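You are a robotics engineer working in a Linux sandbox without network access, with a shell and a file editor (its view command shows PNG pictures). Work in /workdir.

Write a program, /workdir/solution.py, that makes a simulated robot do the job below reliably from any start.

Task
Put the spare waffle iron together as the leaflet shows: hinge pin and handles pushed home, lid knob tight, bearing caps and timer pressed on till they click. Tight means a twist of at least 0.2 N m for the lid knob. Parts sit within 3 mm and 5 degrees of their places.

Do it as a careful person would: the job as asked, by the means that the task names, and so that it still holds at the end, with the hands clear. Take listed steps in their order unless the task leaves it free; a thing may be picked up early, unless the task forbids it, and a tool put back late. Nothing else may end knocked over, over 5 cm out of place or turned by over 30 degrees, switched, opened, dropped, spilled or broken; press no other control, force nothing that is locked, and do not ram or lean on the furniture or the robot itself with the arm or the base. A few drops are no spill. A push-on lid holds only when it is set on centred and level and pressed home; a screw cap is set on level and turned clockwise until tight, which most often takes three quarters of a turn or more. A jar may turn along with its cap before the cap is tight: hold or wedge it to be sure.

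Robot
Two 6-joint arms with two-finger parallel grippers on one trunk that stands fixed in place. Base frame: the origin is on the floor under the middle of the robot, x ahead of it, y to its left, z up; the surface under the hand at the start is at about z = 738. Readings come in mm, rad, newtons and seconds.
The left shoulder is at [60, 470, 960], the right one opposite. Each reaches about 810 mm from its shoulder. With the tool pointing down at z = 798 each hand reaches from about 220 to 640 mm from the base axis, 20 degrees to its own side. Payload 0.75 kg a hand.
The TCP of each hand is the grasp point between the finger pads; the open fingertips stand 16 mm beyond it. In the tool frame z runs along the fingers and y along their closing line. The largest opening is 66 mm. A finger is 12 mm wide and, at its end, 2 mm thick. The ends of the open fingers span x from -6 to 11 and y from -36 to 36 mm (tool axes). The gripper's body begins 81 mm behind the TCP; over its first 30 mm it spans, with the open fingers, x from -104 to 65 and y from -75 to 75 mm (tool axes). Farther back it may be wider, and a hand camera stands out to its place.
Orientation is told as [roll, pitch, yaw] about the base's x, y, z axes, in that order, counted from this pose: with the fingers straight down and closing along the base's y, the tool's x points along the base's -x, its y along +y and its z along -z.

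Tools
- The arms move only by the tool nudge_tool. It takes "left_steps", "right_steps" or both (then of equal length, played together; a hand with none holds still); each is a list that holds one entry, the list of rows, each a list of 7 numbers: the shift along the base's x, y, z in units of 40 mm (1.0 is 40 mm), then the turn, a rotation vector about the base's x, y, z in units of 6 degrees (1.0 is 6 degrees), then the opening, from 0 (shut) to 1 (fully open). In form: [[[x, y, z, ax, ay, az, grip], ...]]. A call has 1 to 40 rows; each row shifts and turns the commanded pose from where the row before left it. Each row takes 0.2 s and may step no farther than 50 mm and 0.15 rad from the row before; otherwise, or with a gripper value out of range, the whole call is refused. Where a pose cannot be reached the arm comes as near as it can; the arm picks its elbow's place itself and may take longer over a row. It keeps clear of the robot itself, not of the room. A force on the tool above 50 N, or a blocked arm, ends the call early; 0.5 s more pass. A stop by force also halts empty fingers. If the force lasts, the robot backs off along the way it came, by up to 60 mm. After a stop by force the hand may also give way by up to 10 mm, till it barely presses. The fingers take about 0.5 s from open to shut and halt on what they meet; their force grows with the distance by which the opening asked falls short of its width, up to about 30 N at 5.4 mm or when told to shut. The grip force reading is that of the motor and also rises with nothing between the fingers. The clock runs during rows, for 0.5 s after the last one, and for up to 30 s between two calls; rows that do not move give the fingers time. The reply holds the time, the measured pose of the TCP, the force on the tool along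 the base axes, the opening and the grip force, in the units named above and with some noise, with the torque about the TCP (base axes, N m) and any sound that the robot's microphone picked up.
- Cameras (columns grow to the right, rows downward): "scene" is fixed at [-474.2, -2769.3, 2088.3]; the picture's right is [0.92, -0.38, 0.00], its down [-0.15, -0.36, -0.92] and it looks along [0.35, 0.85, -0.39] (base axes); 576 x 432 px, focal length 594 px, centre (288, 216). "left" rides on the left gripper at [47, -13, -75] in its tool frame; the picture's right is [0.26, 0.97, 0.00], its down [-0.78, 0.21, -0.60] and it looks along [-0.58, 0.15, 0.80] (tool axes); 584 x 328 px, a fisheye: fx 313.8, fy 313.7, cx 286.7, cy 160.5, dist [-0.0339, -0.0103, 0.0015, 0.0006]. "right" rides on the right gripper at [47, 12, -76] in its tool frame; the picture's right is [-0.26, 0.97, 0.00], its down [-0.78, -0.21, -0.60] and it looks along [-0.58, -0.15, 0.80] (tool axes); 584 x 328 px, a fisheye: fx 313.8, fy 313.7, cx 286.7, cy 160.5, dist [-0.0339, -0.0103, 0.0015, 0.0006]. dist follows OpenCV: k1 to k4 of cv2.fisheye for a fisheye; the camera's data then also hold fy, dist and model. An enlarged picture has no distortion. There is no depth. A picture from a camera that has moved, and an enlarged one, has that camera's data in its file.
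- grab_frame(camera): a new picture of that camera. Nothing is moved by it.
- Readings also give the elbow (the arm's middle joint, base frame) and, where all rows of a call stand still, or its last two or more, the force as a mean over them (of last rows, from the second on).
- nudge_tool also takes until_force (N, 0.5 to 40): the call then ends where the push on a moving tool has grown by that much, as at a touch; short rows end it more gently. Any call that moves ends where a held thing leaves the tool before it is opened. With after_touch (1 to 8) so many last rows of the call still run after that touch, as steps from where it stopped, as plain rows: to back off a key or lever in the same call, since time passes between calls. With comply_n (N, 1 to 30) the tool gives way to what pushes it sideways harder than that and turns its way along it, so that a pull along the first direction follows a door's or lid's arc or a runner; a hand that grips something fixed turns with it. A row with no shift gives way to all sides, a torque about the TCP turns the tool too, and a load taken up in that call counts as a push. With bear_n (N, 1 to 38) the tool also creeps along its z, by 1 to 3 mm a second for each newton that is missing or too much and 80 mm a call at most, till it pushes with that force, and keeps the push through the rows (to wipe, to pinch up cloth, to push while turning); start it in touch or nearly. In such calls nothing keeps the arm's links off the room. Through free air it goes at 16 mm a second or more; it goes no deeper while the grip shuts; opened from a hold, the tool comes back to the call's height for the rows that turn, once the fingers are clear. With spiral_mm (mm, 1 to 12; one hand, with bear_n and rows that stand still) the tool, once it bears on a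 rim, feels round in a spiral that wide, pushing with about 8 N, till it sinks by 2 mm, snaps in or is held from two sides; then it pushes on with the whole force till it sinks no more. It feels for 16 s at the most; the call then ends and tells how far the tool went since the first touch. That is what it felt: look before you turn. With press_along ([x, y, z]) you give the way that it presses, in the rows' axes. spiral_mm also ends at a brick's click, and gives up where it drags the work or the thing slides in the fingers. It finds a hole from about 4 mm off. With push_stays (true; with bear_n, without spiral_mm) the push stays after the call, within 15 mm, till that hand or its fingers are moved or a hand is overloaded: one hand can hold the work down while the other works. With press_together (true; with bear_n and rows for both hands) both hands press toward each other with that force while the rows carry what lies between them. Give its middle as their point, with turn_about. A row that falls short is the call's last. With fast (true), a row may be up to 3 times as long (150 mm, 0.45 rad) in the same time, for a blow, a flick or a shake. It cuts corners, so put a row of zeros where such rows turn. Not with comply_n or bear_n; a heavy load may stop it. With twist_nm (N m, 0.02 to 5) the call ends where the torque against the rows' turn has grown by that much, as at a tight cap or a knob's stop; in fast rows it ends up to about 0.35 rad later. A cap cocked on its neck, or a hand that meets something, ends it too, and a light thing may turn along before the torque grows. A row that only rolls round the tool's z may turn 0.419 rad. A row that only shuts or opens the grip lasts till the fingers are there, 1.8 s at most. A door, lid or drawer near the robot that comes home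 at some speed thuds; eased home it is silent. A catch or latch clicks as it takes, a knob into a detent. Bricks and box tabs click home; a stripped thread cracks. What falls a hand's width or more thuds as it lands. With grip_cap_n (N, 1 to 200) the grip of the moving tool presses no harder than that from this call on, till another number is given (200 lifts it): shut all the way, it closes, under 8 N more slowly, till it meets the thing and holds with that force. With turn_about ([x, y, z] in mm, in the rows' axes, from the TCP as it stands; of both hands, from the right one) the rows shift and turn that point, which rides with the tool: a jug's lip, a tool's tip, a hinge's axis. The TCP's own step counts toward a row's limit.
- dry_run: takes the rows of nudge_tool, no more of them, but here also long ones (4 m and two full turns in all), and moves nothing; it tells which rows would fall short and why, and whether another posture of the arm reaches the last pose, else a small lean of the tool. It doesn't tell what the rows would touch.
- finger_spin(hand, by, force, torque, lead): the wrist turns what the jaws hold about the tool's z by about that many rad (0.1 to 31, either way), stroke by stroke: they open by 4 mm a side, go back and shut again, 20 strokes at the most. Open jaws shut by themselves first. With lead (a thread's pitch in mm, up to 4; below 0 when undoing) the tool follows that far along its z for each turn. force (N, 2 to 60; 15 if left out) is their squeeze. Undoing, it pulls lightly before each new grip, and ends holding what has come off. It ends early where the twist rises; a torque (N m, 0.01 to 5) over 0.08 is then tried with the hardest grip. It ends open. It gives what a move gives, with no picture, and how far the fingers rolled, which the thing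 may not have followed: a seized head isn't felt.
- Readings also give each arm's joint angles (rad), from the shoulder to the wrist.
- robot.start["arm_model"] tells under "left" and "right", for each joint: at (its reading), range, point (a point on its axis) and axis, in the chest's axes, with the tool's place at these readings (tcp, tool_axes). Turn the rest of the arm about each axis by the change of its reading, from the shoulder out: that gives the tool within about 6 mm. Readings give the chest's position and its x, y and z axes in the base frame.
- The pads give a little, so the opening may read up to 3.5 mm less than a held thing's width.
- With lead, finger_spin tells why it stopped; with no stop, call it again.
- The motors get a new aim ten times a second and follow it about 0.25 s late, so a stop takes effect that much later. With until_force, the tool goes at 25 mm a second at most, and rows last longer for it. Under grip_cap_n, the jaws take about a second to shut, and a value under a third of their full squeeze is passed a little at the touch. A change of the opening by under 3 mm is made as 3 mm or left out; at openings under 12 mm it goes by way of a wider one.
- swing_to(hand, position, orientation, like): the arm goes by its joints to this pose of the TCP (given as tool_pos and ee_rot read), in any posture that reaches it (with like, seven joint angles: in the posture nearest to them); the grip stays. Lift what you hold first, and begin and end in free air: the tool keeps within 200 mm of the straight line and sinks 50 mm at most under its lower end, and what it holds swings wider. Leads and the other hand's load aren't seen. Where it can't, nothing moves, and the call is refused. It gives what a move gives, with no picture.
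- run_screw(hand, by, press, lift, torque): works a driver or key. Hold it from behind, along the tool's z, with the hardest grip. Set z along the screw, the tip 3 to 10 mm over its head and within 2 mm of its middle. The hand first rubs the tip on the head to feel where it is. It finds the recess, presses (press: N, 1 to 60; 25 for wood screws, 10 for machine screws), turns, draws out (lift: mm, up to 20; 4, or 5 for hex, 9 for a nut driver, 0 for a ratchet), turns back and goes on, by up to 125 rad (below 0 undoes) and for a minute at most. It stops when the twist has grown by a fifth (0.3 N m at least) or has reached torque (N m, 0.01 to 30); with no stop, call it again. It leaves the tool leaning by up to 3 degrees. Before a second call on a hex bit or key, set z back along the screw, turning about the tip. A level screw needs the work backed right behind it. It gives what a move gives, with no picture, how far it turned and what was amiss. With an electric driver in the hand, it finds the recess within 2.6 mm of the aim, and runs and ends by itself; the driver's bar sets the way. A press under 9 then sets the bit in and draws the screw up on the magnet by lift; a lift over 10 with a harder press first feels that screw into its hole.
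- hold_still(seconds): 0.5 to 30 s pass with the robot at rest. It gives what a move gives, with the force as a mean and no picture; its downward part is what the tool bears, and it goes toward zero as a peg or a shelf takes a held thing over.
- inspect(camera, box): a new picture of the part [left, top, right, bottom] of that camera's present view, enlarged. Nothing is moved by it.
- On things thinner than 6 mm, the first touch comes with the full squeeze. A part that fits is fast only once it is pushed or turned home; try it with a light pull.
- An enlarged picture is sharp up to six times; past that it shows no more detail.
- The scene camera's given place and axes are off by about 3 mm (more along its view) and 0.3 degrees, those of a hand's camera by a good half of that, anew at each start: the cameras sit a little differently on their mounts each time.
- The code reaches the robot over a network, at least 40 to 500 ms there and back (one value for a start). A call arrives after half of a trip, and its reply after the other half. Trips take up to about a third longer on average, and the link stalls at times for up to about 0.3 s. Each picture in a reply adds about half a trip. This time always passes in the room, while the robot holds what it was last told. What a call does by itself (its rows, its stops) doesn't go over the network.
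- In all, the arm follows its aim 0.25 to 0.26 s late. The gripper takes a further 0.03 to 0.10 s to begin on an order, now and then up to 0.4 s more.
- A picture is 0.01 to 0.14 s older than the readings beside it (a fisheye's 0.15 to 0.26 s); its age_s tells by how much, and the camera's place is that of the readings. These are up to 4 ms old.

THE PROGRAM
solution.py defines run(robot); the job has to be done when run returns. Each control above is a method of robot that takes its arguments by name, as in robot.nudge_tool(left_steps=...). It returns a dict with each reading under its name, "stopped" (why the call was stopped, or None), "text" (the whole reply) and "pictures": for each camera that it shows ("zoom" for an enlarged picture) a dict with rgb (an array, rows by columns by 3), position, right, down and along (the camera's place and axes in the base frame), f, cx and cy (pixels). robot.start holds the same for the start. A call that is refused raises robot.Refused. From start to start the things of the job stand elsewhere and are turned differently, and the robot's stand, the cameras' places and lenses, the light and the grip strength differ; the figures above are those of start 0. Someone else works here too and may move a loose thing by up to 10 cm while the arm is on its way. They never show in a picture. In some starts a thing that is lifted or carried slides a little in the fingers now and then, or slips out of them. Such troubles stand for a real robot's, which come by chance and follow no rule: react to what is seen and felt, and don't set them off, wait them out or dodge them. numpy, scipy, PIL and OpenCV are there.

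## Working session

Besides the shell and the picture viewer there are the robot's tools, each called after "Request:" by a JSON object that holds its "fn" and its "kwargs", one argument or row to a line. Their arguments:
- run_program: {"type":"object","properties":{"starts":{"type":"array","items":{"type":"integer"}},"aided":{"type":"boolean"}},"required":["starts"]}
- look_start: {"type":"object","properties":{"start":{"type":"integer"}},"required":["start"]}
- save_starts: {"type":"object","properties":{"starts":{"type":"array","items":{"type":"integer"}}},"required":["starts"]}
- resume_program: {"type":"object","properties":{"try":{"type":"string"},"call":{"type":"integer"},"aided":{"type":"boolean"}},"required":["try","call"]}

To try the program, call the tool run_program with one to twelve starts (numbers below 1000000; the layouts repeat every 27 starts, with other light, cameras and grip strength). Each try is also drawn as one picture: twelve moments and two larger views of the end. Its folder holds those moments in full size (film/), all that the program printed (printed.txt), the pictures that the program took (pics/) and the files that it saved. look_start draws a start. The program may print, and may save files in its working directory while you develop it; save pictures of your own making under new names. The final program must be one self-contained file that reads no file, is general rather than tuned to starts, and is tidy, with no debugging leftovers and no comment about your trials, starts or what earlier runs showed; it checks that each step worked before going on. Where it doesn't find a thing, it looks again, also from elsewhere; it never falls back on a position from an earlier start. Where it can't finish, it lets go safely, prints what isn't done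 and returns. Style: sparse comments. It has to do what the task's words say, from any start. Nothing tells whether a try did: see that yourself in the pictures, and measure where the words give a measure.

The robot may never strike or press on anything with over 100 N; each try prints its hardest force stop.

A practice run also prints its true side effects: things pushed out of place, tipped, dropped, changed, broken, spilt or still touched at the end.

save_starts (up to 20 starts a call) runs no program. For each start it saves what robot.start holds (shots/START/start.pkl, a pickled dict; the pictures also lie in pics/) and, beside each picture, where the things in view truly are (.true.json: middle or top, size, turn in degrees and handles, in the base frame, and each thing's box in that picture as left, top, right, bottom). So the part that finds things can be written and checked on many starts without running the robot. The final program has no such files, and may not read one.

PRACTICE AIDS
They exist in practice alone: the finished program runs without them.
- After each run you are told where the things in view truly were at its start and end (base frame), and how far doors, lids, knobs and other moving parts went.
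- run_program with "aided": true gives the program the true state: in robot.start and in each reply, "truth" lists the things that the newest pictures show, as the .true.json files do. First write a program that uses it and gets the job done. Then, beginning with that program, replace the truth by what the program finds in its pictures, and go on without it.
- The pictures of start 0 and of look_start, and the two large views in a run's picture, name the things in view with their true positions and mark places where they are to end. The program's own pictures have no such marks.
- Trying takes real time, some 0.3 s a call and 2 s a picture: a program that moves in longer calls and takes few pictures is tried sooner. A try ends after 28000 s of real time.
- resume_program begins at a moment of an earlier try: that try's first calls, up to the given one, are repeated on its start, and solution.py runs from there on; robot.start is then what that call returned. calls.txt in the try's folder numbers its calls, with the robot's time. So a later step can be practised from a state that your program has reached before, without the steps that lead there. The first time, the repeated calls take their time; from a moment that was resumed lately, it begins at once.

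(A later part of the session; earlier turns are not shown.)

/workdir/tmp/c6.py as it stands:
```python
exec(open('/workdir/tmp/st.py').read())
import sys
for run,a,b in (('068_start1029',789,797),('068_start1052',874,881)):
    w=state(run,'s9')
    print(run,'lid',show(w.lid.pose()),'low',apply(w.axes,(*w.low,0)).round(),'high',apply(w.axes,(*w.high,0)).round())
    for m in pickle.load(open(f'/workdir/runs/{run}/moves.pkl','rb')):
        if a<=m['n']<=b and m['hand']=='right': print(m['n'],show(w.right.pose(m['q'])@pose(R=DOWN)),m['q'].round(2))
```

View /workdir/tmp/a.png

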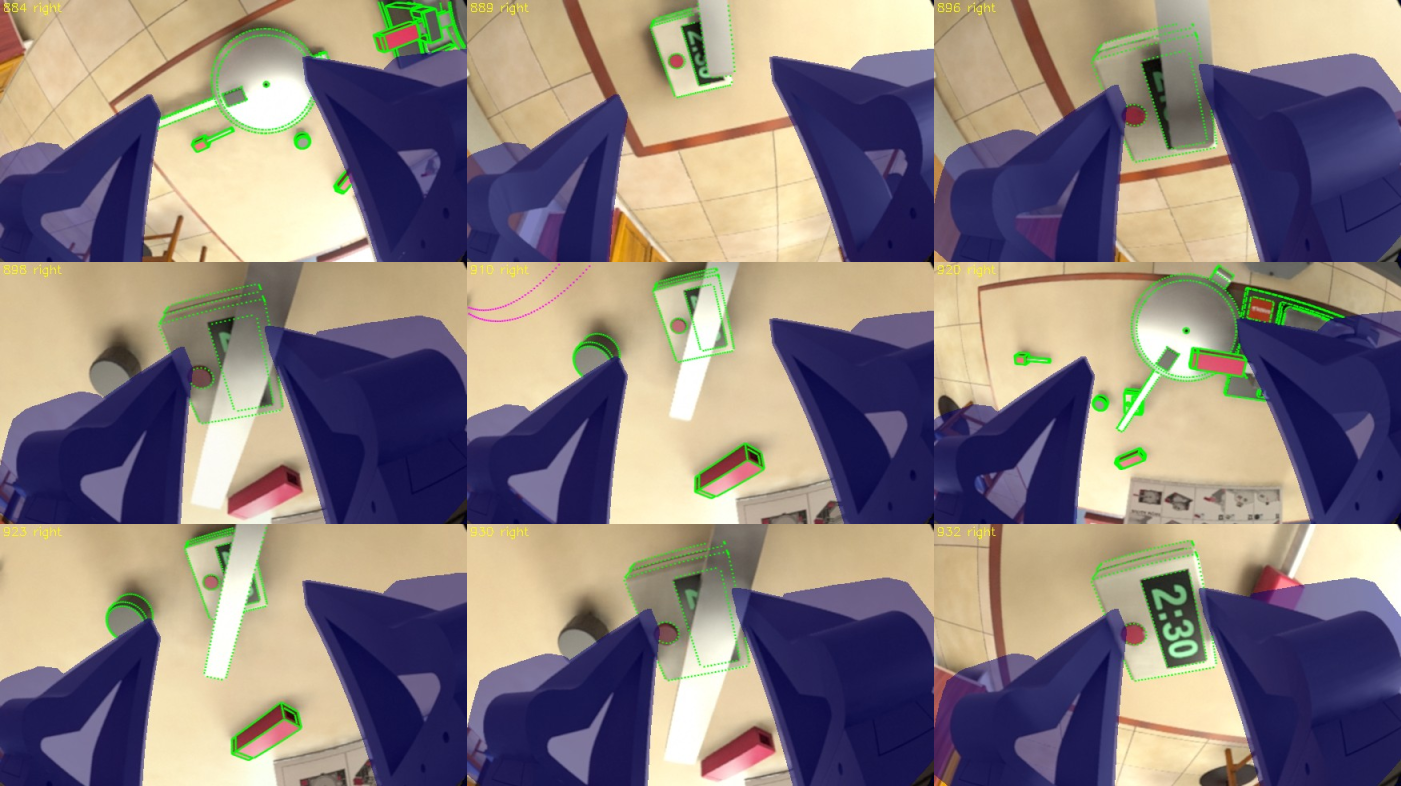

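```bash
cd /workdir && cat src/j_hands.py
```

```text
# ---------------------------------------------------------------- taking hold and putting down

PAD, TIP = vec(3, 0, 9), vec(3.4, 0, 16)
SLIP = spread(5, 0.3, 5, 1, 8, 1)


class Grip:
    """A pose of the tool in a part's axes; slant: the part turns so far as the fingers shut."""

    def __init__(self, point, closing, approach, width, cost, play=8.0, slant=0.0, sway=1.0):
        R = np.array([np.cross(closing, approach), closing, approach]).T
        self.shut = pose(point - R @ PAD, R)
        self.T = pose(point - rz(slant) @ R @ PAD, rz(slant) @ R)
        self.width, self.cost, self.slant, self.sway = width, cost, slant, sway
        self.opening, self.gap = min(66.0, width + 2 * play), 0.0 if play else 3.0


def grips_at(point, closing, width, cost=0.0, lean=50, **how):
    closing = unit(closing)
    return [Grip(vec(*point), k * closing, rot(closing * a) @ (-EX if closing[2] else -EZ), width, cost, **how)
            for a in np.arange(-lean, min(lean + 1, 180), 10) * DEG for k in BOTH]


def pokes_at(point, way):
    """Poses in which the shut fingers meet an upright face with the corner of their tips."""
    found = []
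    for lean in (20, 30, 40, 50):
        for k in BOTH:
            closing, approach = k * np.cross(way, EZ), np.sin(lean * DEG) * way - np.cos(lean * DEG) * EZ
            R = np.array([np.cross(closing, approach), closing, approach]).T
            corner = TIP + 5 * np.sign(R[:, 0] @ way) * EX
            found.append(Grip(point + R @ (PAD - corner), closing, approach, 0, abs(lean - 40) / 40, play=0))
    return found


def presses_on(point, closing, opening, lean=20):
    """Poses in which the tips of the parted fingers stand on a level face."""
    return [Grip(vec(*point) + g.T[:3, :3] @ (PAD - TIP), g.T[:3, 1], g.T[:3, 2], opening, 2 * (1 + g.T[2, 2]), play=0)
            for g in grips_at(point, closing, opening, lean=lean)]


def every_grip(kind):
    if kind is PAN:
        return [g for k in BOTH for g in grips_at((0, k * 88.5, 20), EY, 3, sway=3)] + [
            g for k in BOTH for y in (0, 25, -25)
            for g in grips_at((k * 99, y, 11.5), EX, 2, 0.3 + abs(y) / 80, sway=3)]
    if kind is HOUSING:
        return [g for u in around(15) if u[0] > 0.6 and abs(u[1]) > 0.3
                for g in grips_at(92.2 * u + 15 * EZ, u, 5.5, 0.5 * abs(u[1]), 20, sway=4)]
    if kind is EARED:
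        return [g for k in BOTH for g in grips_at((0, 106 * k, 15), EX, 28, lean=30, sway=2)] + [
            g for u in around(10) if abs(u[0]) > 0.3
            for g in grips_at(84 * u + 26 * EZ, u, 6, 1.6 - abs(u[1]), 40, play=6, sway=2)]
    if kind is BOSSED:
        return [g for u in around(15)[:12] for g in grips_at((0, 0, 26), u, 22, play=10)]
    if kind is LID:
        return grips_at((57.75, 0, 43), EX, 34.6, lean=30)
    if kind is BLOCK:
        return grips_at((0, 0, 27), EY, 38, lean=180) + grips_at((0, 0, 23), EX, 24, 0.25, 180)
    if kind is CAP:
        return grips_at((0, 0, 22), EY, 49, lean=180, play=7) + grips_at((0, 0, 33), EX, 31, 0.8, 180)
    if kind is PIN:
        return grips_at((0, -32, 11), EX, 20, lean=180)
    if kind is KNOB:
        return [g for u in around(30)[:6] for g in grips_at((0, 0, 14), u, 30, lean=180)]
    if kind is TIMER:
        return grips_at((0, 0, 13), EY, 36, lean=180) + grips_at((0, 0, 13), EX, 48, 0.3, 180, play=7)
    return grips_at((10, 0, 11), EY, 24, lean=180)


def spin_grips():
    """Grips on the knob that put its axis on that of the wrist."""
    return [Grip(12.5 * EZ + 2.6 * np.cross(u, -EZ), u, -EZ, 30, 0) for u in around(30)]


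def table_grips(kind):
    """Grips to shift a part by: a block clings less to pads on its sides, and a far long part can be met askew."""
    if kind is BLOCK:
        return grips_at((0, 0, 27), EY, 38, 1.2, 180) + grips_at((0, 0, 23), EX, 24, lean=180)
    point, closing, width = ((0, 0, 11), EY, 24) if kind is HANDLE else ((0, -30, 11), EX, 20)
    return every_grip(kind) + [
        g for slant in (-35, -20, 20, 35) if kind in (HANDLE, PIN)
        for g in grips_at(point, closing, width, 0.5 + abs(slant) / 40, play=21, slant=slant * DEG, sway=4)]


def turning_grips(kind):
    """Grips that also get at a part on its side or on its head."""
    more = {HANDLE: grips_at((10, 0, 10), EZ, 20, lean=180),
            TIMER: grips_at((0, 0, 8), EY, 36, 0.2, 180) + grips_at((0, 0, 8), EX, 48, 0.4, 180, play=7),
            KNOB: [g for u in around(30)[:6] for g in grips_at((0, 0, 9.5), u, 30, 0.2, 180)]}
    return every_grip(kind) + more.get(kind, [])


class Hands(Finder):
    def stance(self, arm, T, weight=0.0):
        """How awkward a pose of the tool is; infinite if it is out of reach."""
        q = arm.joints(T) if T[2, 2] < -0.1 else None
        if q is None:
            return np.inf
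        return (0.7 * np.arccos(max(-1.0, min(1.0, -T[2, 2]))) + 0.2 * abs(q[3]) + 0.08 * abs(q[5])
                + 1.5 * max(0, 0.95 - q[2]) + 2 * max(0, 0.55 - q[4]) + 6 * max(0, 0.3 - q[4])
                + 0.6 * max(0, arm.effort(q, weight) - STRAIN))

    def worst_stance(self, arm, poses, weight=0.0):
        """The worst stance on a way; infinite also if the wrist would have to turn past its stop."""
        worst = max(self.stance(arm, T, weight) for T in poses)
        if worst < np.inf and np.any(np.abs(np.diff([arm.joints(T)[5] for T in poses])) > 2.5):
            return np.inf
        return worst

    def choose(self, arms, part, grips, places, way=45 * EZ):
        """The handiest (cost, arm, grip, place) to bring a part to one of the (cost, pose) places, or None."""
        rooms, best = {}, (np.inf,)

        def free(arm, grip, at, *without):
            if (arm, without) not in rooms:
                rooms[arm, without] = Room(self, arm, False, without)
            return (arm.joints(at @ pose(-55 * EZ)) is not None
                    and rooms[arm, without].clearance(arm.joints(at), grip.opening) > 1.0)

        picks = [(g.cost + self.stance(arm, part.pose() @ g.T, part.kind.weight), arm, g)
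                 for arm in arms for g in grips]
        for first, arm, grip in sorted(picks, key=lambda p: p[0]):
            if first >= best[0] or not free(arm, grip, part.pose() @ grip.T):
                continue
            ends = []
            for extra, place in places:
                if first + extra < best[0]:
                    T = place @ grip.shut
                    cost = first + extra + max(self.stance(arm, B, part.kind.weight) for B in (T, shifted(T, way)))
                    if cost < np.inf and arm.effort(arm.joints(T), part.kind.weight) < STRENGTH:
                        ends.append((cost, place))
            for cost, place in sorted(ends, key=lambda e: e[0])[:6]:
                if cost < best[0] and free(arm, grip, place @ grip.shut, part):
                    best = cost, arm, grip, place
        return best if len(best) > 1 else None

    def handiest(self, arms, part, grips, poses=()):
        """The best (arm, grip) for a part that is to pass through the given poses."""
        rooms = {arm: Room(self, arm, partner=False) for arm in arms}
        rated = [(g.cost + self.worst_stance(arm, [T @ g.T for T in (part.pose(), *poses)]), arm, g)
                 for arm in arms for g in grips]
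        for cost, arm, grip in sorted(rated, key=lambda r: r[0]):
            T = part.pose() @ grip.T
            if cost < np.inf and arm.joints(T @ pose(-55 * EZ)) is not None:
                if rooms[arm].clearance(arm.joints(T @ pose(-grip.gap * EZ)), grip.opening) > 0.5:
                    return arm, grip
        raise Trouble(f"no hand gets at the {part.kind.name}")

    def make_way(self, arm, T):
        """Brings the tool to T, with the other arm out of the way if need be."""
        try:
            if Room(self, arm).from_partner(arm.joints(T)) < 18:
                raise Trouble("the other hand is there")
            self.travel(arm, T)
        except Trouble:
            if arm.held and not arm.has_hold():
                raise
            self.rest(self.other(arm))
            self.travel(arm, T)

    def sight(self, arm, part):
        """Measures a part that lies before the hand, and what is around it; returns how far it has moved."""
        view, was = self.picture(arm), part.pose()
        if part.fitted:
            self.unsettle()
            self.measure_work(view)
        else:
            loosen = lambda much: part.loosen(lying(part.local, 2.5 * much, 2.5 * much))
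            loosen(1)
            if not self.search(view, [part], loosen):
                raise self.lose(part)
            self.measure_all(view, part)
        return gap(was, part.pose())[0]

    def reach_for(self, arm, part, grip):
        at = lambda back: part.pose() @ grip.T @ pose(-back * EZ)
        self.make_way(arm, at(55))
        if self.sight(arm, part) > 18:
            raise Trouble(f"the {part.kind.name} has moved")
        arm.grip = grip.opening / 66
        self.glide(arm, at(30), 6)
        self.settle(arm, lambda: at(26), 1.5, 3)
        self.glide(arm, at(5), 6)
        arm.touching = part
        self.advance(arm, lambda: at(0), at(0)[:3, 2], 4.0, near=1.0)

    def grasp(self, arm, part, grip):
        self.set_grip(arm, 0)
        arm.hold, arm.slipped = grip, False
        if not arm.has_hold() or arm.width > grip.width + 4:
            self.draw_back(arm, grip.opening)
            raise Trouble(f"the fingers missed the {part.kind.name}")
        off = inv(part.pose() @ grip.T @ pose(PAD)) @ arm.pose() @ pose(PAD)
        off = pose(off[:3, 3] * (1, 0, 1), ry(rotvec(off[:3, :3])[1]))
        part.put(arm, pose(PAD) @ inv(grip.shut @ pose(PAD) @ off), np.zeros((6, 6)))
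        arm.held = part
        self.doubt_hold(arm, grip.sway)

    def doubt_hold(self, arm, much):
        part = arm.held
        part.loosen(seen_from(inv(part.local) @ pose(PAD), spread(0.8, 0.25, 0.8, 0.8, 1.5, 0.6) * much ** 2))

    def laid_like(self, part, local):
        """Where a part lies on the table, given that it rests on the same face as at local."""
        lies = self.over_table(part)
        return pose((*lies[:2, 3], local[2, 3]), rz(yaw_of(lies @ inv(local))) @ local[:3, :3])

    def overhang(self, P):
        """How far points lie beyond where the table is known to be."""
        P = apply(inv(self.axes), P)[:, :2]
        return np.maximum(self.low - P, P - self.high).max()

    def slide_nearer(self, arm, ease):
        """Slides the held part over the table to where the shoulder lifts it with ease."""
        T, things, weight = arm.pose(), Room(self, arm).things, arm.held.kind.weight
        load = apply(T, self.load_of(arm))
        P, over = np.vstack([load, apply(T, hand_points(arm.width))]), max(20, self.overhang(load))
        apart = min(12, nearest(things, P, 20).min() - 1)
        found = [(max(arm.effort(arm.q, weight), ease), 0 * EZ)]
        for angle in np.arange(-60, 61, 15) * DEG:
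            for far in range(10, 200, 10):
                shift = far * rz(angle) @ arm.inward(T)
                q = arm.joints(shifted(T, shift), min(0.15, far / 300))
                if q is None or nearest(things, P + shift, 20).min() < apart or self.overhang(load + shift) > over:
                    break
                found.append((max(arm.effort(q, weight), ease) + far / 500, shift))
        shift = min(found, key=lambda f: f[0])[1]
        if any(shift):
            self.glide(arm, shifted(T, shift), 5)
        if arm.effort(arm.q, weight) > STRENGTH + 0.04 * self.tries ** 2:
            local, name = self.laid_like(arm.held, arm.held.rested), arm.held.kind.name
            self.let_go(arm, self.table, local, lying(local, 3, 3))
            raise Trouble(f"the {name} is too far out to be lifted")

    def lift(self, arm, height=30):
        part, ease = arm.held, EASE - 0.4 * min(self.tries, 3)
        if part.pose()[2, 3] < self.table.pose()[2, 3] + 8 and arm.effort(arm.q, part.kind.weight) > ease:
            self.slide_nearer(arm, ease)
        if gap(self.table.pose() @ part.rested, part.pose())[0] < 130:
            part.rested = self.laid_like(part, part.rested)
        arm.borne, arm.borne_at, arm.touching = part.kind.weight, apply(part.local, part.kind.centre), None
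        self.glide(arm, self.raised(arm, arm.pose(), height), 6)

    def measure_held(self, view, arm):
        """Measures the held part; a fit that is clearly better some way off means that it has slid in the fingers."""
        part, dice = arm.held, self.belief.dice
        if not arm.has_hold():
            raise Trouble(f"the {part.kind.name} slipped out")
        near, slid = self.expect(view, part).best(dice), seen_from(inv(part.local) @ pose(PAD), SLIP)
        far = Fit(view, part.shape, near.C0, near.S + slid, near.others).best(dice, 6)
        self.report2(view, part, near, far)
        if far.shown > max(40, 0.7 * near.shown) and far.worth() > max(0.55, near.worth() + 0.1):
            part.loosen(slid)
            self.belief.take(view.arm.eye, part, far)
            self.record(view, part, far, True)
            return True
        return self.search(view, [part], lambda much: self.doubt_hold(arm, much))

    def take(self, arm, part, grip):
        self.reach_for(arm, part, grip)
        if part.parent is self.table:
            part.rested = part.local
        self.grasp(arm, part, grip)
        self.lift(arm)
        self.doubt_hold(arm, grip.sway)
        self.measure_held(self.picture(arm), arm)

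    def advance(self, arm, goal, way, most, firm=0.0, near=0.5, step=4.0):
        """Moves along way till goal() is near and holds against firm newtons, or pushing with most is in vain.

        Returns how far off the goal still is.
        """
        off = lambda: goal()[:3, 3] - arm.pose()[:3, 3]
        force, was, trim, clicks, soft = 0.0, 0.0, np.zeros(3), self.clicks, arm.softness(way)
        for _ in range(45):
            before = off() @ way
            if before < near and (was >= firm or before < -4):
                break
            lead = np.clip(before + 0.3, 0.5, 2.0 if force > 1.5 else step)
            path = self.line(arm, arm.pose(), shifted(goal(), (lead - before) * way + trim), 2.0)
            if path is None:
                break
            path += [path[-1]] * int(abs(force - was) / 3)
            push = np.outer(np.linspace(was, force, len(path) + 1)[1:], way)
            if not self.send({arm: arm.rows(path, push) + arm.still(1)}):
                was = 0.0
                break
            was, gain = force, before - off() @ way
            self.advanced(arm, goal, way, force)
            aside = off() - (off() @ way) * way
            trim = 0.85 * trim + 0.6 * unit(aside) * max(0, np.linalg.norm(aside) - 0.4)
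            trim *= min(1, 2.5 / (np.linalg.norm(trim) + 1e-9))
            stalled = gain < 0.35 * lead
            if self.clicks > clicks or stalled and force >= most:
                break
            if stalled or off() @ way < near:
                force = min(most, force + min(2.0, 2.5 / soft) + 0.35 * force)
            else:
                force = max(0, force - max(0, gain - lead) / soft)
        arm.pushing, arm.eased = was * way, arm.joints(shifted(goal(), -(off() @ way) * way), 0.0)
        return off() @ way

    def report2(self, view, part, near, far):
        pass

    def advanced(self, arm, goal, way, force):
        pass

    def relax(self, *arms):
        """Stops pushing, and stays where the tool is."""
        count = 1 + int(max(np.linalg.norm(arm.pushing) for arm in arms) / 4)
        fading, plans = np.linspace(1, 0, count + 1)[1:], {}
        for arm in arms:
            arm.side[1:3] = 0
            arm.last = arm.q if arm.eased is None else (arm.q + arm.eased) / 2
            plans[arm] = arm.rows([arm.last] * count, np.outer(fading, arm.pushing)) + arm.still(1)
            arm.pushing = np.zeros(3)
        self.send(plans)

    def let_go(self, arm, base, local, cov):
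        part = arm.held
        arm.borne = 0.0
        self.relax(arm)
        part.put(base, local, cov)
        arm.held = None
        self.draw_back(arm, arm.hold.opening)

    def draw_back(self, arm, opening):
        self.set_grip(arm, opening)
        self.glide(arm, arm.pose() @ pose(-30 * EZ), 5)
        arm.touching, arm.grip = None, 1.0
        self.glide(arm, arm.pose() @ pose(-25 * EZ), 8)

    def set_down(self, arm, local):
        """Puts the held part on the table and measures where it lies."""
        part = arm.held
        at = lambda up: shifted(self.table.pose() @ local, up * EZ) @ inv(part.local)
        self.make_way(arm, at(30))
        self.doubt_hold(arm, 1.5)
        self.measure_held(self.picture(arm), arm)
        self.glide(arm, at(8), 6)
        arm.touching = self.table
        above = self.advance(arm, lambda: at(0), -EZ, 6.0, 2.0)
        if above > 14 + 2 * self.tries:
            raise Trouble(f"something is in the way of the {part.kind.name}")
        if above < -4 and self.advance(arm, lambda: at(-16), -EZ, 2.0) < 1:
            self.low, self.high = self.low + 25, self.high - 25
            raise Trouble(f"there is no table under the {part.kind.name}")
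        local, held = self.laid_like(part, local), part.local
        self.let_go(arm, self.table, local, lying(local, 2.0, 2.0))
        try:
            self.sight(arm, part)
        except Trouble:
            self.shed(arm, part, held)
            raise

    def shed(self, arm, part, held):
        """Strips off a part that has come along on a finger, by setting it down again and moving on past it."""
        view, opened = self.picture(arm), (arm.width - arm.hold.width) / 2 * EY
        fit = max((Fit(view, part.shape, inv(arm.eye.local) @ shifted(held, k * opened), spread(2, 2, 2, 3, 3, 3))
                   .best(self.belief.dice) for k in BOTH), key=Fit.worth)
        if fit.worth() > 0.55:
            T = shifted(arm.pose(), (part.pose() - arm.eye.pose() @ fit.C)[:3, 3])
            self.glide(arm, shifted(T, 6 * EZ), 6)
            arm.touching = self.table
            self.advance(arm, lambda: shifted(T, -14 * EZ), -EZ, 6.0)
            self.relax(arm)
            self.draw_back(arm, 66)
```

```bash
cd /workdir && cat src/k_table.py
```

```text
# ---------------------------------------------------------------- making room, and drawing the frame within reach

WORK_X, WORK_Y = 372, -130
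CELL = 5.0


def drawing_grips(kind):
    """The fingertips stand on a part's back to drag it; the pan they pinch beside a corner."""
    if kind is PAN:
        walls = [((k * 99, j * 76, 13), EX) for k in BOTH for j in BOTH] + [
            ((k * 86, j * 89, 13), EY) for k in BOTH for j in BOTH]
        return [g for point, closing in walls for lean in (40, 45) for g in grips_at(point, closing, 2, lean=lean)]
    if kind in (HANDLE, PIN):
        return presses_on((0, 0, 23), EX, 34, 50) if kind is HANDLE else presses_on((0, -28, 23), EY, 16, 50)
    radius, top = {HOUSING: (50, 7), EARED: (50, 19), BOSSED: (72, 18), LID: (68, 38)}.get(kind, (0, 0))
    return [g for u in around(20) if radius for g in presses_on(radius * u + top * EZ, np.cross(u, EZ), 30, 45)]


class Workplace(Hands):
    def plan_table(self):
        """The table reaches at least as far as the parts on it; the frame is to come to its near edge."""
        self.frame, self.housing, self.lid = (self.of_kind(kind)[0] for kind in (FRAME, HOUSING, LID))
        self.axes = flat(*self.frame.local[:2, 3], 0, yaw_of(self.frame.local))
        P = apply(inv(self.axes), np.vstack([apply(p.local, p.kind.coarse) for p in self.parts]))[:, :2]
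        self.low, self.high, self.staged = P.min(0), P.max(0), np.eye(4)
        y = min(0, max(self.low[1] + 106, apply(inv(self.axes), (WORK_X, WORK_Y + 150, 0))[1]))
        for work_y in WORK_Y - np.arange(0, 81, 20):
            x = (work_y - apply(self.axes, (0, y, 0))[1]) / self.axes[1, 0]
            self.lay_lanes(0, 0, x, y)
            if self.housing_places():
                break
        self.under_handles = apply(self.axes @ flat(x, y, 0), crust(corners((170, 262), pm(38), (0, 10)), 8.0))

    def lay_lanes(self, x0, y0, x, y):
        self.stops = [vec(x0, y), vec(x, y)]
        self.lanes = [(vec(x0 - 170, y - 105), vec(x0 + 170, max(y, y0) + 105)),
                      (vec(min(x, x0) - 170, y - 105), vec(max(x, x0) + 170, y + 105))]

    def footprint(self, kind, local):
        return thinned(apply(inv(self.axes) @ local, kind.coarse)[:, :2], 8.0)

    def from_lanes(self, P):
        return np.min([np.linalg.norm(P - np.clip(P, low, high), axis=-1) for low, high in self.lanes]
                      + [np.full(P.shape[:-1], 999.0)], axis=0)

    def covers(self, part, points):
        P = apply(part.pose(), part.kind.coarse)
        return cKDTree(points[:, :2]).query(P[:, :2])[0].min() < 20

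    def in_lane(self, part):
        return (self.from_lanes(self.footprint(part.kind, part.local)).min() < 14
                or part.kind in SMALL and part.kind is not BLOCK and self.covers(part, self.under_handles))

    def way_in(self, part):
        """The ground over which a far part is drawn before it can be lifted."""
        hand = min(SIDE, key=lambda hand: outreach(hand, part.pose()))
        far = np.clip(outreach(hand, part.pose()) - 630 + 16 * part.kind.weight, 0, 190)
        shift = far * unit((shoulder(hand) - part.centre()) * (1, 1, 0))
        return np.vstack([apply(part.pose(), part.kind.coarse) + k * shift for k in (0.5, 1)])

    def spots(self, part, rests, apart, ignore=(), also=(), from_edge=12):
        """Free poses on the table for a part, each with the room that it has to spare."""
        origin = self.low - 320
        grid = np.moveaxis(np.indices(((self.high + 320 - origin) / CELL).astype(int)), 0, -1) * CELL + origin
        cells = lambda P: tuple(np.clip(np.round((P - origin) / CELL).astype(int), 0, np.array(grid.shape[:2]) - 1).T)
        empty = np.ones(grid.shape[:2], np.uint8)
        taken = [apply(p.pose(), p.kind.skin) for p in self.parts if p is not part and p not in ignore]
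        if part.kind in SMALL and part.kind is not BLOCK:
            taken.append(self.under_handles)
        taken += [self.way_in(p) for p in self.of_kind(PAN) if part.kind in SMALL and p.parent is self.table]
        for P in taken + [self.leaflet, *also]:
            empty[cells(apply(inv(self.axes), P)[:, :2])] = 0
        room = cv2.distanceTransform(empty, cv2.DIST_L2, 5) * CELL - apart
        if part.pose()[2, 2] > 0.7:
            room = np.minimum(room, self.from_lanes(grid) - 22)
        on_table = np.minimum(grid - self.low, self.high - grid).min(-1) - from_edge
        middles = grid[::2, ::2][on_table[::2, ::2] > 0]
        found = []
        for rest in rests:
            P = apply(rest, part.kind.coarse)
            spare = np.full(len(middles), 99.0)
            for field, points in ((room, P), (on_table, P[P[:, 2] < 12])):
                for p in thinned(points[:, :2], 8.0 if part.kind in SMALL else 16.0):
                    spare = np.minimum(spare, field[cells(middles + p)])
            found += [(s, self.axes @ shifted(rest, (*m, 0))) for s, m in zip(spare, middles) if s > 0]
        return found

    def free_run(self, arm, part, grip):
        """The shift that brings a part nearest to a shoulder without its meeting anything."""
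        things, P = Room(self, arm, False, [part]).things, apply(part.pose(), part.kind.coarse)
        apart, over = min(18, nearest(things, P, 20).min() - 4), max(20, self.overhang(P))
        inward, found = arm.inward(pose(part.centre())), [0 * EZ]
        for angle in np.arange(-45, 46, 15) * DEG:
            for far in np.arange(5, min(outreach(arm.hand, part.pose()) - 520, 170), 5):
                shift = far * rz(angle) @ inward
                if (arm.joints(shifted(part.pose() @ grip.T, shift)) is None
                        or nearest(things, P + shift, 20).min() < apart or self.overhang(P + shift) > over):
                    break
                found.append(shift)
        return max(found, key=lambda shift: shift @ inward)

    def draw_nearer(self, part):
        """Drags a part that lies too far off to be taken towards the shoulder."""
        if part.kind in LARGE:
            self.clear_spot(self.way_in(part))
        arm, grip = self.handiest(self.arms, part, drawing_grips(part.kind))
        shift, press = self.free_run(arm, part, grip), 0 if part.kind is PAN else 4 + part.kind.weight
        self.reach_for(arm, part, grip)
        if press:
            self.advance(arm, lambda: part.pose() @ grip.T, -EZ, press + 1, press - 1)
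        else:
            self.set_grip(arm, 0)
        start = arm.pose()
        self.play(arm, [shifted(start, k * shift) for k in np.linspace(0, 1, 2 + int(np.linalg.norm(shift) / 5))],
                  0.6 * part.kind.weight * unit(shift) - press * EZ)
        local = shifted(part.local, (arm.pose() - start)[:3, 3] * (1, 1, 0))
        part.put(self.table, local, lying(local, 6, 6))
        self.relax(arm)
        self.draw_back(arm, grip.opening)
        self.sight(arm, part)

    def shift_to(self, part, arms, places):
        """Brings a part to the best of some (cost, pose on the table)."""
        places = sorted(places, key=lambda p: p[0])
        groups = [[k for k, (_, T) in enumerate(places) if outreach(arm.hand, T) < reach]
                  for arm in arms for reach in (630, 740)]
        places = [(places[k][0], self.table.pose() @ places[k][1])
                  for k in sorted({k for group in groups for k in group[:12] + group[12:400:12]})]
        grips = table_grips(part.kind)
        plan = self.choose(arms, part, grips, places)
        for _ in range(3):
            if plan is None and places and drawing_grips(part.kind):
                self.draw_nearer(part)
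                plan = self.choose(arms, part, grips, places)
        if plan is None:
            raise Trouble(f"no way to move the {part.kind.name}")
        _, arm, grip, place = plan
        self.take(arm, part, grip)
        self.set_down(arm, inv(self.table.pose()) @ place)

    def parking_places(self, part, also):
        """Poses for a small part where the hand that is to fit it reaches it well."""
        rests = [flat(0, 0, 0, a * DEG) for a in range(0, 360, 30)]
        at_left = lambda T: apply(inv(self.axes), T[:3, 3])[0] < self.stops[1][0] - 170
        either = part.kind in (BLOCK, CAP) and not any(
            p.fitted or at_left(p.pose()) for p in self.of_kind(part.kind) if p is not part)
        places, posts = [], apply(self.axes @ flat(*self.stops[1], 0), [(-150, 0, 0), (150, 0, 0)])
        for spare, T in self.spots(part, rests, 24 - 2 * min(self.tries, 4), also=also):
            out = (T[:3, 3] - shoulder("left" if either and at_left(T) else "right"))[:2]
            far = np.linalg.norm(out)
            across = abs(unit(out) @ T[:2, 0 if part.kind is PIN else 1]) if part.kind.turns else 0
            cost = max(0, far - 490) / 100 * (1 + across) + max(0, 290 - far) / 40 + max(spare / 40, (8 - spare) / 8)
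            places.append((cost + max(0, 120 - np.linalg.norm(posts - T[:3, 3], axis=1).min()) / 40, T))
        return places

    def as_if(self, part, local, plan):
        """What plan() would give if a part lay elsewhere on the table."""
        was, (part.parent, part.local) = (part.parent, part.local), (self.table, local)
        try:
            return plan()
        finally:
            part.parent, part.local = was

    def roomy_places(self, part, rests, count):
        spots = self.spots(part, [flat(0, 0, 0, a * DEG) @ rest for a in range(0, 360, 30) for rest in rests], 24)
        rated = [(self.belief.dice.rand() - min(spare, 50) / 100, T) for spare, T in spots[::3]
                 if 380 < min(outreach(hand, T) for hand in SIDE) < 660]
        return [T for _, T in sorted(rated, key=lambda r: r[0])[:count]]

    def quarter_turn(self, part, rests):
        """Takes a part leaning one way and sets it down leaning the other, or shifts it to where that can be done."""
        grips, on_table = turning_grips(part.kind), lambda places: [(0, self.table.pose() @ T) for T in places]
        places = on_table(self.roomy_places(part, rests, 90))
        leaning = [g for g in grips if -0.8 < (part.pose() @ g.T)[2, 2] < -0.6]
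        turning = lambda: self.choose(self.arms, part, leaning, places)
        plan = turning()
        if plan is None:
            R = part.local[:3, :3]
            lies = resting(part.kind, rot(np.cross(R @ unit(R[2].round()), EZ)) @ R)
            good = (T for T in self.roomy_places(part, [lies], 60) if self.as_if(part, T, turning))
            plan = next(filter(None, (self.choose(self.arms, part, grips, on_table([T])) for T in good)), None)
        if plan is None:
            raise Trouble(f"no way to stand the {part.kind.name} up")
        self.take(plan[1], part, plan[2])
        self.set_down(plan[1], inv(self.table.pose()) @ plan[3])

    def stand_up(self, part):
        """A part on its head goes by way of a side, a handle on its side by way of its end."""
        for _ in range(6):
            up = part.pose()[2, :3]
            if up[2] > 0.7:
                return
            if part.kind is HANDLE and abs(up[1]) > 0.7:
                self.quarter_turn(part, [resting(HANDLE, ry(-np.pi / 2))])
            else:
                self.quarter_turn(part, toppled(part.kind)[:-1] if up[2] < -0.7 else [UPRIGHT])
            if part.pose()[2, 2] > 0.7:
                self.find_anew(part)
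        raise Trouble(f"the {part.kind.name} does not stay upright")

    def park(self, part, also=()):
        self.stand_up(part)
        self.shift_to(part, self.arms, self.parking_places(part, also))

    def put_back(self, arm):
        """Lays the held part down where it came from, or else at the nearest free place."""
        part = arm.held
        if arm.touching is not None:
            self.relax(arm)
            self.lift(arm)
        rests = [flat(0, 0, 0, a * DEG) for a in range(0, 360, 20)]
        rate = lambda T: (gap(T, part.rested)[0] / 300
                          + self.stance(arm, self.table.pose() @ T @ inv(part.local), part.kind.weight))
        for k in range(4):
            places = sorted((T for _, T in self.spots(part, rests, 25)[::7]), key=rate) if k else [part.rested]
            try:
                return self.set_down(arm, places[min(10 * k * k - 10 * k, len(places) - 1)])
            except Trouble:
                if arm.held is None or not arm.has_hold() or k == 3:
                    raise

    def loose_small(self):
        return [p for p in self.parts if p.kind in SMALL and p.parent is self.table]

    def clear_spot(self, wanted):
        for p in self.loose_small():
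            if self.covers(p, wanted):
                self.park(p, [wanted])

    def housing_places(self):
        """Both hands reach the housing if its long stem lies at the frame's front left corner."""
        corner = self.axes @ flat(*self.stops[-1] + (-190, -115), 0)
        rests = [flat(0, 0, 0, -a * DEG) for a in (17, 24, 31, 38, 45)]
        return [(np.linalg.norm(apply(T, (250, 0, 0)) - corner[:3, 3]) / 25 + abs(yaw_of(inv(corner) @ T) + 0.54) * 2
                 + max(0, 280 - apply(T, (232, 0, 0))[0]) / 8, T)
                for _, T in self.spots(self.housing, rests, 16, self.loose_small())]

    def move_large(self, part, arm, places):
        if not places:
            raise Trouble(f"no room for the {part.kind.name}")
        best = min(places, key=lambda p: p[0])
        self.clear_spot(apply(best[1], part.kind.skin))
        self.shift_to(part, [arm], [best])

    def lid_places(self):
        yaw = yaw_of(inv(self.axes) @ self.lid.local)
        rests = [flat(0, 0, 0, yaw + a * DEG) for a in (0, -15, 15, -30, 30)]
        return [(np.dot(gap(T, self.lid.local), (0.01, 2)), T)
                for _, T in self.spots(self.lid, rests, 14 - self.tries, self.loose_small())]

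    def prepare(self):
        """Clears a lane, and brings the frame through it to where both hands reach all of it."""
        x, y = apply(inv(self.axes), self.frame.local[:3, 3])[:2]
        self.lay_lanes(x, y, *self.stops[1])
        if self.in_lane(self.lid):
            self.move_large(self.lid, self.right, self.lid_places())
        if gap(self.housing.local, self.staged)[0] > 20:
            self.move_large(self.housing, self.left, self.housing_places())
            self.staged = self.housing.local
        while waiting := [p for p in self.loose_small() if self.in_lane(p)]:
            self.park(min(waiting, key=lambda p: p.local[1, 3]))
        if self.lost:
            raise Trouble(f"the {self.lost[0].kind.name} has been moved")
        self.bring_frame()

    def frame_offset(self, stop):
        return apply(self.axes, (*stop, 0)) - self.frame.local[:3, 3]

    def drag_frame(self, arm, stop, press):
        frame, kept, start = self.frame, arm.bias.copy(), arm.pose()
        way = unit(self.frame_offset(stop))
        for _ in range(12):
            left = self.frame_offset(stop)
            if left @ way < 6:
                break
            was = arm.pose()[:3, 3]
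            goal = pose((*(was + unit(left) * min(35, np.linalg.norm(left)))[:2], start[2, 3]), start[:3, :3])
            path = self.line(arm, arm.pose(), goal, 4.0)
            if path is None:
                break
            push = (3 + 0.25 * press) * way - press * EZ
            free = self.send({arm: arm.rows(path, np.linspace(arm.pushing, push, len(path))) + arm.still(2)})
            arm.pushing = push
            self.advanced(arm, lambda: goal, way, 8)
            if free:
                arm.bias += 0.5 * (arm.q - path[-1])
            frame.local = shifted(frame.local, (arm.pose()[:3, 3] - was) * (1, 1, 0))
            frame.loosen(lying(frame.local, 5, 2.5))
            view = self.picture(arm)
            if not free or not (self.measure_work(view) if frame.fitted else self.measure(view, frame)):
                frame.loosen(lying(frame.local, 12, 4))
                break
        arm.bias = kept
        self.relax(arm)

    def pull_frame(self):
        """Hooks the fingertips behind the fence, and draws the frame to the table's near edge."""
        arm, frame, stop = self.right, self.frame, self.stops[0]
        grips = [Grip(vec(0, -84 - 7 * np.sin(a), 18 + 7 * np.cos(a) + 5.5 * np.sin(a)), k * EX, rx(a) @ -EZ, 34, 0)
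                 for a in np.arange(0, 41, 5) * DEG for k in BOTH]
        grips = [g for g in grips if g.T[1, 0] < 0]
        _, grip = self.handiest([arm], frame, grips, [shifted(frame.pose(), self.frame_offset(stop))])
        self.reach_for(arm, frame, grip)
        self.advance(arm, lambda: frame.pose() @ grip.T, -EZ, 10.0, 6.0)
        self.drag_frame(arm, stop, 12)
        self.glide(arm, shifted(arm.pose(), 15 * EZ), 5)
        self.draw_back(arm, grip.opening)
        self.sight(arm, frame)

    def slide_frame(self, stop):
        """Moves the frame sideways by one of its posts."""
        for _ in range(3):
            offset = self.frame_offset(stop)
            if abs(offset @ self.axes[:3, 0]) < 15:
                return
            hand = self.left if offset[1] > 0 else self.right
            x = -150 * SIDE[hand.hand]
            grips = grips_at((x, 0, 72), EY, 56, lean=70, play=5) + grips_at((x, 0, 80), EX, 30, 0.3, 70)
            _, grip = self.handiest([hand], self.frame, grips, [shifted(self.frame.pose(), offset)])
            self.reach_for(hand, self.frame, grip)
            self.set_grip(hand, 0)
            self.drag_frame(hand, stop, 0)
            self.draw_back(hand, grip.opening)
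            self.sight(hand, self.frame)

    def bring_frame(self):
        for _ in range(3):
            if self.frame_offset(self.stops[0]) @ self.axes[:3, 1] < -15:
                self.pull_frame()
        self.slide_frame(self.stops[1])
        self.lanes = []
```

```bash
cd /workdir && cat src/l_fit.py; cat tmp/c2.py; python tmp/c6.py
```

```text
# ---------------------------------------------------------------- bringing a part to its seat

class Seat:
    """Where a part belongs on its base; it goes in along way for depth mm, of which the hand leaves short."""

    def __init__(self, kind, base, local, depth, way=-EZ, mouth=(0, 0, 0), short=0.0, over=28):
        self.kind, self.base, self.local, self.depth, self.short = kind, base, local, depth, short
        self.local_way, self.mouth, self.over, self.part = way, vec(*mouth), over, None

    def way(self):
        return self.base.pose()[:3, :3] @ self.local_way

    def across(self, angle):
        return rot(angle * self.way()) @ self.base.pose()[:3, :3] @ np.roll(self.local_way, 1)

    def pose(self, out=0.0):
        return shifted(self.base.pose() @ self.local, -out * self.way())

    def spot(self):
        return apply(self.pose(self.depth), self.mouth)

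    def tool(self, out=0.0):
        """The pose of the tool that holds the part so far out."""
        return self.pose(out) @ inv(self.part.local)

    def out(self):
        return (self.pose() - self.part.pose())[:3, 3] @ self.way()

    def aside(self, point=(0, 0, 0)):
        off = apply(self.part.pose(), point) - apply(self.pose(), point)
        return off - (off @ self.way()) * self.way()

    def turned(self):
        D = inv(self.pose()) @ self.part.pose()
        yaw = wrap(yaw_of(D), 2 * np.pi / self.kind.turns) if self.kind.turns else 0
        return np.hypot(np.arccos(min(1.0, D[2, 2])), yaw) / DEG

    def holds(self, out, aside=4.0, turned=9.0):
        return self.out() < out and np.linalg.norm(self.aside(self.kind.centre)) < aside and self.turned() < turned


class Fitter(Workplace):
    def plan(self, seat, arms, grips):
        places = [(0, T) for T in alike(seat.kind, seat.pose(seat.short))]
        return self.choose(arms, seat.part, grips, places, -(seat.depth - seat.short + 30) * seat.way())

    def relay(self, seat, arms, grips):
        """Lays a part down where a hand can take it straight to its seat."""
        part = seat.part
        yaw = yaw_of(inv(self.axes) @ seat.pose())
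        rests = [flat(0, 0, 0, yaw + a * DEG) for a in ((0, -25, 25, -50, 50) if part.kind.turns else (0,))]
        giver = min(SIDE, key=lambda hand: outreach(hand, part.pose()))
        rate = lambda T: (abs(outreach(arms[0].hand, T) - 450) / 100 + max(0, outreach(giver, T) - 640) / 20
                          + np.linalg.norm((T - part.pose())[:2, 3]) / 400)
        places = sorted(((rate(T) - min(spare, 20) / 40, T) for spare, T in self.spots(part, rests, 25)),
                        key=lambda p: p[0])
        good = []
        for cost, T in places[:600:15]:
            if plan := self.as_if(part, T, lambda: self.plan(seat, arms, grips)):
                good += [(cost + plan[0], B) for B in alike(part.kind, T)[::1 if part.kind.turns else 4]]
        self.shift_to(part, self.arms, good)

    def fetch(self, seat, arms, grips=None):
        self.stand_up(seat.part)
        grips = grips or every_grip(seat.kind)
        plan = self.plan(seat, arms, grips)
        if plan is None or plan[0] > 2.5:
            self.relay(seat, arms, grips)
            plan = self.plan(seat, arms, grips)
        if plan is None:
            raise Trouble(f"no way to bring the {seat.kind.name} to its seat")
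        _, arm, grip, place = plan
        seat.local = inv(seat.base.pose()) @ shifted(place, seat.short * seat.way())
        self.take(arm, seat.part, grip)
        return arm

    def watch(self, eye, spot):
        """Brings a free hand to where its camera shows a spot."""
        arm = self.other(eye)
        if eye.watched is not None and np.linalg.norm(eye.watched - spot) < 30:
            return True
        around_spot = spot + 14 * np.vstack([np.eye(3), -np.eye(3)])
        screens = [(hand_shape(arm.width), inv(arm.pose()))] + [
            (p.shape, inv(p.pose())) for p in self.parts if p is not arm.held]
        for distances in ((230, 290), (360, 440), (540,)):
            rated = []
            for far in distances:
                for k, T in enumerate(self.viewpoints(eye, spot, far, (32, 22, 45))[:40:2]):
                    at = (T @ eye.eye.local)[:3, 3]
                    hidden = np.any([s.hides(apply(B, around_spot + 12 * unit(at - spot)), apply(B, at))
                                     for s, B in screens], axis=0)
                    rated.append((hidden.mean() + 0.02 * k + far / 600, T))
            if self.go_to_any(eye, [T for _, T in sorted(rated, key=lambda r: r[0])]):
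                eye.watched = spot
                return True
        return False

    def study(self, arm, seat, sway=0.5):
        """Measures the held part against the work, with both cameras."""
        part = arm.held
        self.doubt_hold(arm, sway * arm.hold.sway)
        seen = work_seen = False
        for view in self.pictures((arm, self.other(arm)), (seat.spot() + part.centre()) / 2, part.kind.field):
            seen |= bool(self.measure(view, part) if seen and part.kind in SMALL else self.measure_held(view, arm))
            work_seen |= self.measure_work(view)
        if not (seen and work_seen):
            raise Trouble(f"the {part.kind.name} is not seen against its seat")

    def look_over(self, arm, part):
        poses = self.viewpoints(arm, part.centre(), 190 + part.shape.size, (55, 40, 70))
        return self.go_to_any(arm, poses[self.belief.dice.randint(8):] + poses)

    def review(self, seat):
        """Measures a part that has been let go against the rest of the work, if need be from other places."""
        part, seen = seat.part, False
        arms = sorted(self.arms, key=lambda a: gap(a.pose(), part.pose())[0])
        self.unsettle()
        for eyes in (arms, arms[:1], arms[1:]):
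            if eyes is arms or self.look_over(eyes[0], part):
                for view in self.pictures(eyes, part.centre(), part.kind.field):
                    self.measure_work(view, part)
                    seen |= bool(self.measure(view, part) if seen else self.search(
                        view, [part], lambda k: part.loosen(spread(1, 1, 1, 0.8, 0.8, 0.8) * k * k)))
            if seen:
                return self.report(seat)
        raise self.lose(part)

    def find_work(self):
        for arm in self.arms[::-1] * 2:
            self.unsettle(2)
            if self.look_over(arm, self.frame) and self.measure_work(self.picture(arm), leeways=(3, 8, 20, 40)):
                return
            self.rest(arm)
        raise Trouble("the frame is not seen")

    def line_up(self, arm, seat):
        at = lambda out: seat.tool(seat.depth + out)
        self.make_way(arm, at(seat.over))
        self.watch(self.other(arm), seat.spot())
        self.study(arm, seat, 1.0)
        if gap(arm.pose(), at(seat.over))[0] > 18:
            self.make_way(arm, at(seat.over))
        self.glide(arm, at(9), 5)
        self.settle(arm, lambda: at(7), 1.0, 3)
        self.study(arm, seat)
        self.glide(arm, at(4), 3)
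        arm.touching = seat.base

    def enter(self, arm, seat):
        """Finds the mouth of the seat, if need be in hops around where it is seen."""
        for k in range(14):
            at = lambda out: shifted(seat.tool(seat.depth + out), 0.75 * np.sqrt(k) * seat.across(2.4 * k))
            if k:
                self.relax(arm)
                self.glide(arm, at(4), 2)
                if k % 4 == 1:
                    self.unsettle()
                    self.study(arm, seat, 1.5)
                self.settle(arm, lambda: at(3), 0.6, 2)
            if self.advance(arm, lambda: at(-6), seat.way(), 2.0, near=1.5, step=3.0) < 2.5:
                return True
        return False

    def wiggle(self, arm, seat):
        """Frees a part that has jammed on its way in."""
        T, pivot = seat.tool(seat.out() - 2), seat.spot() + seat.way() * (seat.depth - seat.out()) / 2
        sides = [seat.across(a) * min(1, a / 2, 2 * np.pi - a / 2) for a in np.arange(1, 25) * np.pi / 6]
        self.play(arm, [pose(pivot, rot(2 * DEG * d)) @ shifted(T, 1.5 * d - pivot) for d in sides], 2 * seat.way())

    def slide_in(self, arm, seat, most_jams=3):
        """Pushes on gently, in stages, as the frame slides on the table under a few newtons."""
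        jams, push = 0, 5.0 if seat.local_way[2] else 2.8
        while True:
            aim = seat.short if seat.out() < seat.short + 28 else seat.out() - 20
            self.advance(arm, lambda: seat.tool(aim), seat.way(), push, 0 if aim else 2.0, step=3.5)
            self.unsettle()
            self.study(arm, seat, 1.5)
            self.report(seat)
            if seat.out() < seat.short + (2.0 if seat.local_way[2] else 1.0):
                return True
            if seat.out() > aim + 3 * (aim > seat.short):
                jams += 1
                if jams > most_jams:
                    return False
                self.wiggle(arm, seat)

    def true_up(self, arm, seat, within, point=(0, 0, 0)):
        """Shifts a part that rests loosely on its seat to the middle of it."""
        arm.borne /= 3
        for _ in range(3):
            self.relax(arm)
            self.study(arm, seat, 1.0)
            self.report(seat)
            off = seat.aside(point)
            if np.linalg.norm(off) < within:
                break
            goal = shifted(arm.pose(), -off)
            self.advance(arm, lambda: goal, -unit(off), 3.0, near=0.4, step=1.5)
            self.unsettle(0.5)

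    def back_out(self, arm, seat):
        self.relax(arm)
        arm.borne = seat.kind.weight
        self.glide(arm, shifted(arm.pose(), (seat.out() - seat.depth - 15) * seat.way()), 3)
        arm.touching = None
        self.unsettle(3)

    def release(self, arm, seat):
        out = 0 if seat.local_way[2] else seat.out()
        aside = seat.aside() @ seat.base.pose()[:3, :3] * (arm.touching is None)
        local = shifted(seat.local, aside - out * seat.local_way)
        seat.part.fitted = True
        self.let_go(arm, seat.base, local, spread(*1.5 + 2 * np.abs(seat.local_way), 2, 2, 2))
        self.review(seat)

    def install(self, seat, arms, go_in, grips=None):
        """Fetches the part, brings it in by go_in(arm) and lets go of it."""
        if seat.part.fitted:
            return self.review(seat)
        arm = self.fetch(seat, arms, grips)
        try:
            for _ in range(3):
                self.line_up(arm, seat)
                if go_in(arm):
                    return self.release(arm, seat)
                self.back_out(arm, seat)
            raise Trouble(f"the {seat.kind.name} does not go in")
        except Trouble:
            if arm.held and arm.touching and arm.has_hold():
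                self.back_out(arm, seat)
            raise

    def sits(self, seat, *limits):
        """Whether a part is within some limits of its seat; a near miss is measured again from other places."""
        for arm in sorted(self.arms, key=lambda arm: outreach(arm.hand, seat.pose())):
            near_miss = not seat.holds(*limits) and seat.holds(*(limit + 3 for limit in limits))
            if near_miss and self.look_over(arm, seat.part):
                seat.part.loosen(spread(1, 1, 1, 0.8, 0.8, 0.8))
                self.review(seat)
        return seat.holds(*limits)

    def report(self, seat):
        pass

    def press(self, arms, seat, presses, force):
        """Presses a part down with the fingertips till it clicks; one that goes in sideways is stroked towards home."""
        arm, grip = self.handiest(arms, seat.part, presses)
        clicks = self.clicks
        self.reach_for(arm, seat.part, grip)
        if self.clicks == clicks:
            self.advance(arm, lambda: seat.pose() @ grip.T, -EZ, force, force)
        if not seat.local_way[2]:
            self.play(arm, [shifted(arm.pose(), far * seat.way()) for far in (1, 2, 3)], arm.pushing)
        self.relax(arm)
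        self.draw_back(arm, grip.opening)
        seat.part.put(seat.base, seat.local, spread(0.6, 0.6, 1.0, 2, 2, 1))

    def holds_fast(self, seat):
        """Tries a part with a light pull."""
        arm, grip = self.handiest(self.arms, seat.part, every_grip(seat.kind))
        self.reach_for(arm, seat.part, grip)
        self.set_grip(arm, 0)
        goal, pops = shifted(arm.pose(), 5 * EZ), self.pops
        short = self.advance(arm, lambda: goal, EZ, 1.0, step=2.0)
        self.relax(arm)
        self.draw_back(arm, grip.opening)
        return short > 2.5 and self.pops == pops

    def poke(self, arm, seat, face):
        """Pushes a part to its stop with the tips of the shut fingers."""
        _, grip = self.handiest([arm], seat.part, pokes_at(face - 5 * seat.local_way, seat.local_way))
        self.reach_for(arm, seat.part, grip)
        self.advance(arm, lambda: seat.pose(-7) @ grip.T, seat.way(), 2.8, step=3.0)
        self.relax(arm)
        self.glide(arm, shifted(arm.pose(), -8 * seat.way()), 4)
        self.draw_back(arm, 0)
        seat.part.put(seat.base, seat.local, spread(*0.8 + 3 * np.abs(seat.local_way), 2, 2, 2))
        self.review(seat)
exec(open('/workdir/tmp/st.py').read())
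import sys
class D2(Kin,Job):
    def route(self, arm, q, room):
        legs=super().route(arm,q,room)
        if arm.held and legs:
            load=self.load_of(arm); path=sum(legs,[]); zt=self.table.pose()[2,3]
            hs=[apply(arm.pose(p),load)[:,2].min()-zt for p in path]
            print(' [%s n%d h%.0f>%.0f>%.0f]'%(arm.held.kind.name[:5],len(path),hs[0],max(hs),hs[-1]),end='')
            if V: print('\n',show(arm.pose()),arm.q.round(2),'\n',show(arm.pose(q)),q.round(2), [len(l) for l in legs])
        return legs
V=len(sys.argv)>3
for run in sorted(glob.glob('/workdir/runs/'+sys.argv[1])):
    run=os.path.basename(run); print(run,end='')
    for k in eval(sys.argv[2]):
        try:
            w=state(run,'s%d'%k)
        except IndexError: continue
        w.__class__=D2; w.level=0
        for arm in w.arms: arm.last=arm.q
        steps=[(f,s) for (f,_),s in zip(w.steps(),w.seats)]
        try: w.attempt(lambda: w.do_step(*steps[k]),2)
        except Exception as e: print('X',e,end='')
    print(flush=True)
068_start1029 lid (397.1 -570.5 746.9 | 0.0 -0.0 -91.3) low [295. 433.   0.] high [ 857. -818.    0.]
789 (398.1 -628.6 799.0 | -0.1 0.2 -1.4) [-0.46  0.38  2.    0.01  0.79 -0.41]
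790 (396.0 -627.8 824.8 | 0.1 1.0 -1.3) [-0.46  0.32  1.98  0.01  0.88 -0.4 ]
795 (306.4 -179.0 1090.5 | -1.7 9.2 56.7) [ 0.87  0.17  1.25 -0.03  1.9  -0.1 ]
797 (198.7 -354.6 1148.6 | -2.0 10.5 13.3) [ 0.61 -0.44  1.71  0.06  2.08  0.42]
068_start1052 lid (389.3 -554.1 742.2 | 0.0 0.0 -89.0) low [316. 381.   0.] high [ 825. -884.    0.]
874 (392.3 -613.1 794.7 | 0.4 -0.0 0.8) [-0.45  0.38  2.04  0.17  0.72 -0.45]
875 (393.6 -612.8 827.6 | 0.3 -0.4 0.1) [-0.45  0.3   2.02  0.17  0.81 -0.44]
879 (279.5 -251.3 1045.8 | -8.8 -3.9 69.8) [ 0.8  -0.26  1.9   0.04  1.36 -0.37]
881 (293.3 -537.2 1143.4 | -1.8 10.5 -13.4) [-0.31 -0.22  1.54  0.12  1.99 -0.07]
```

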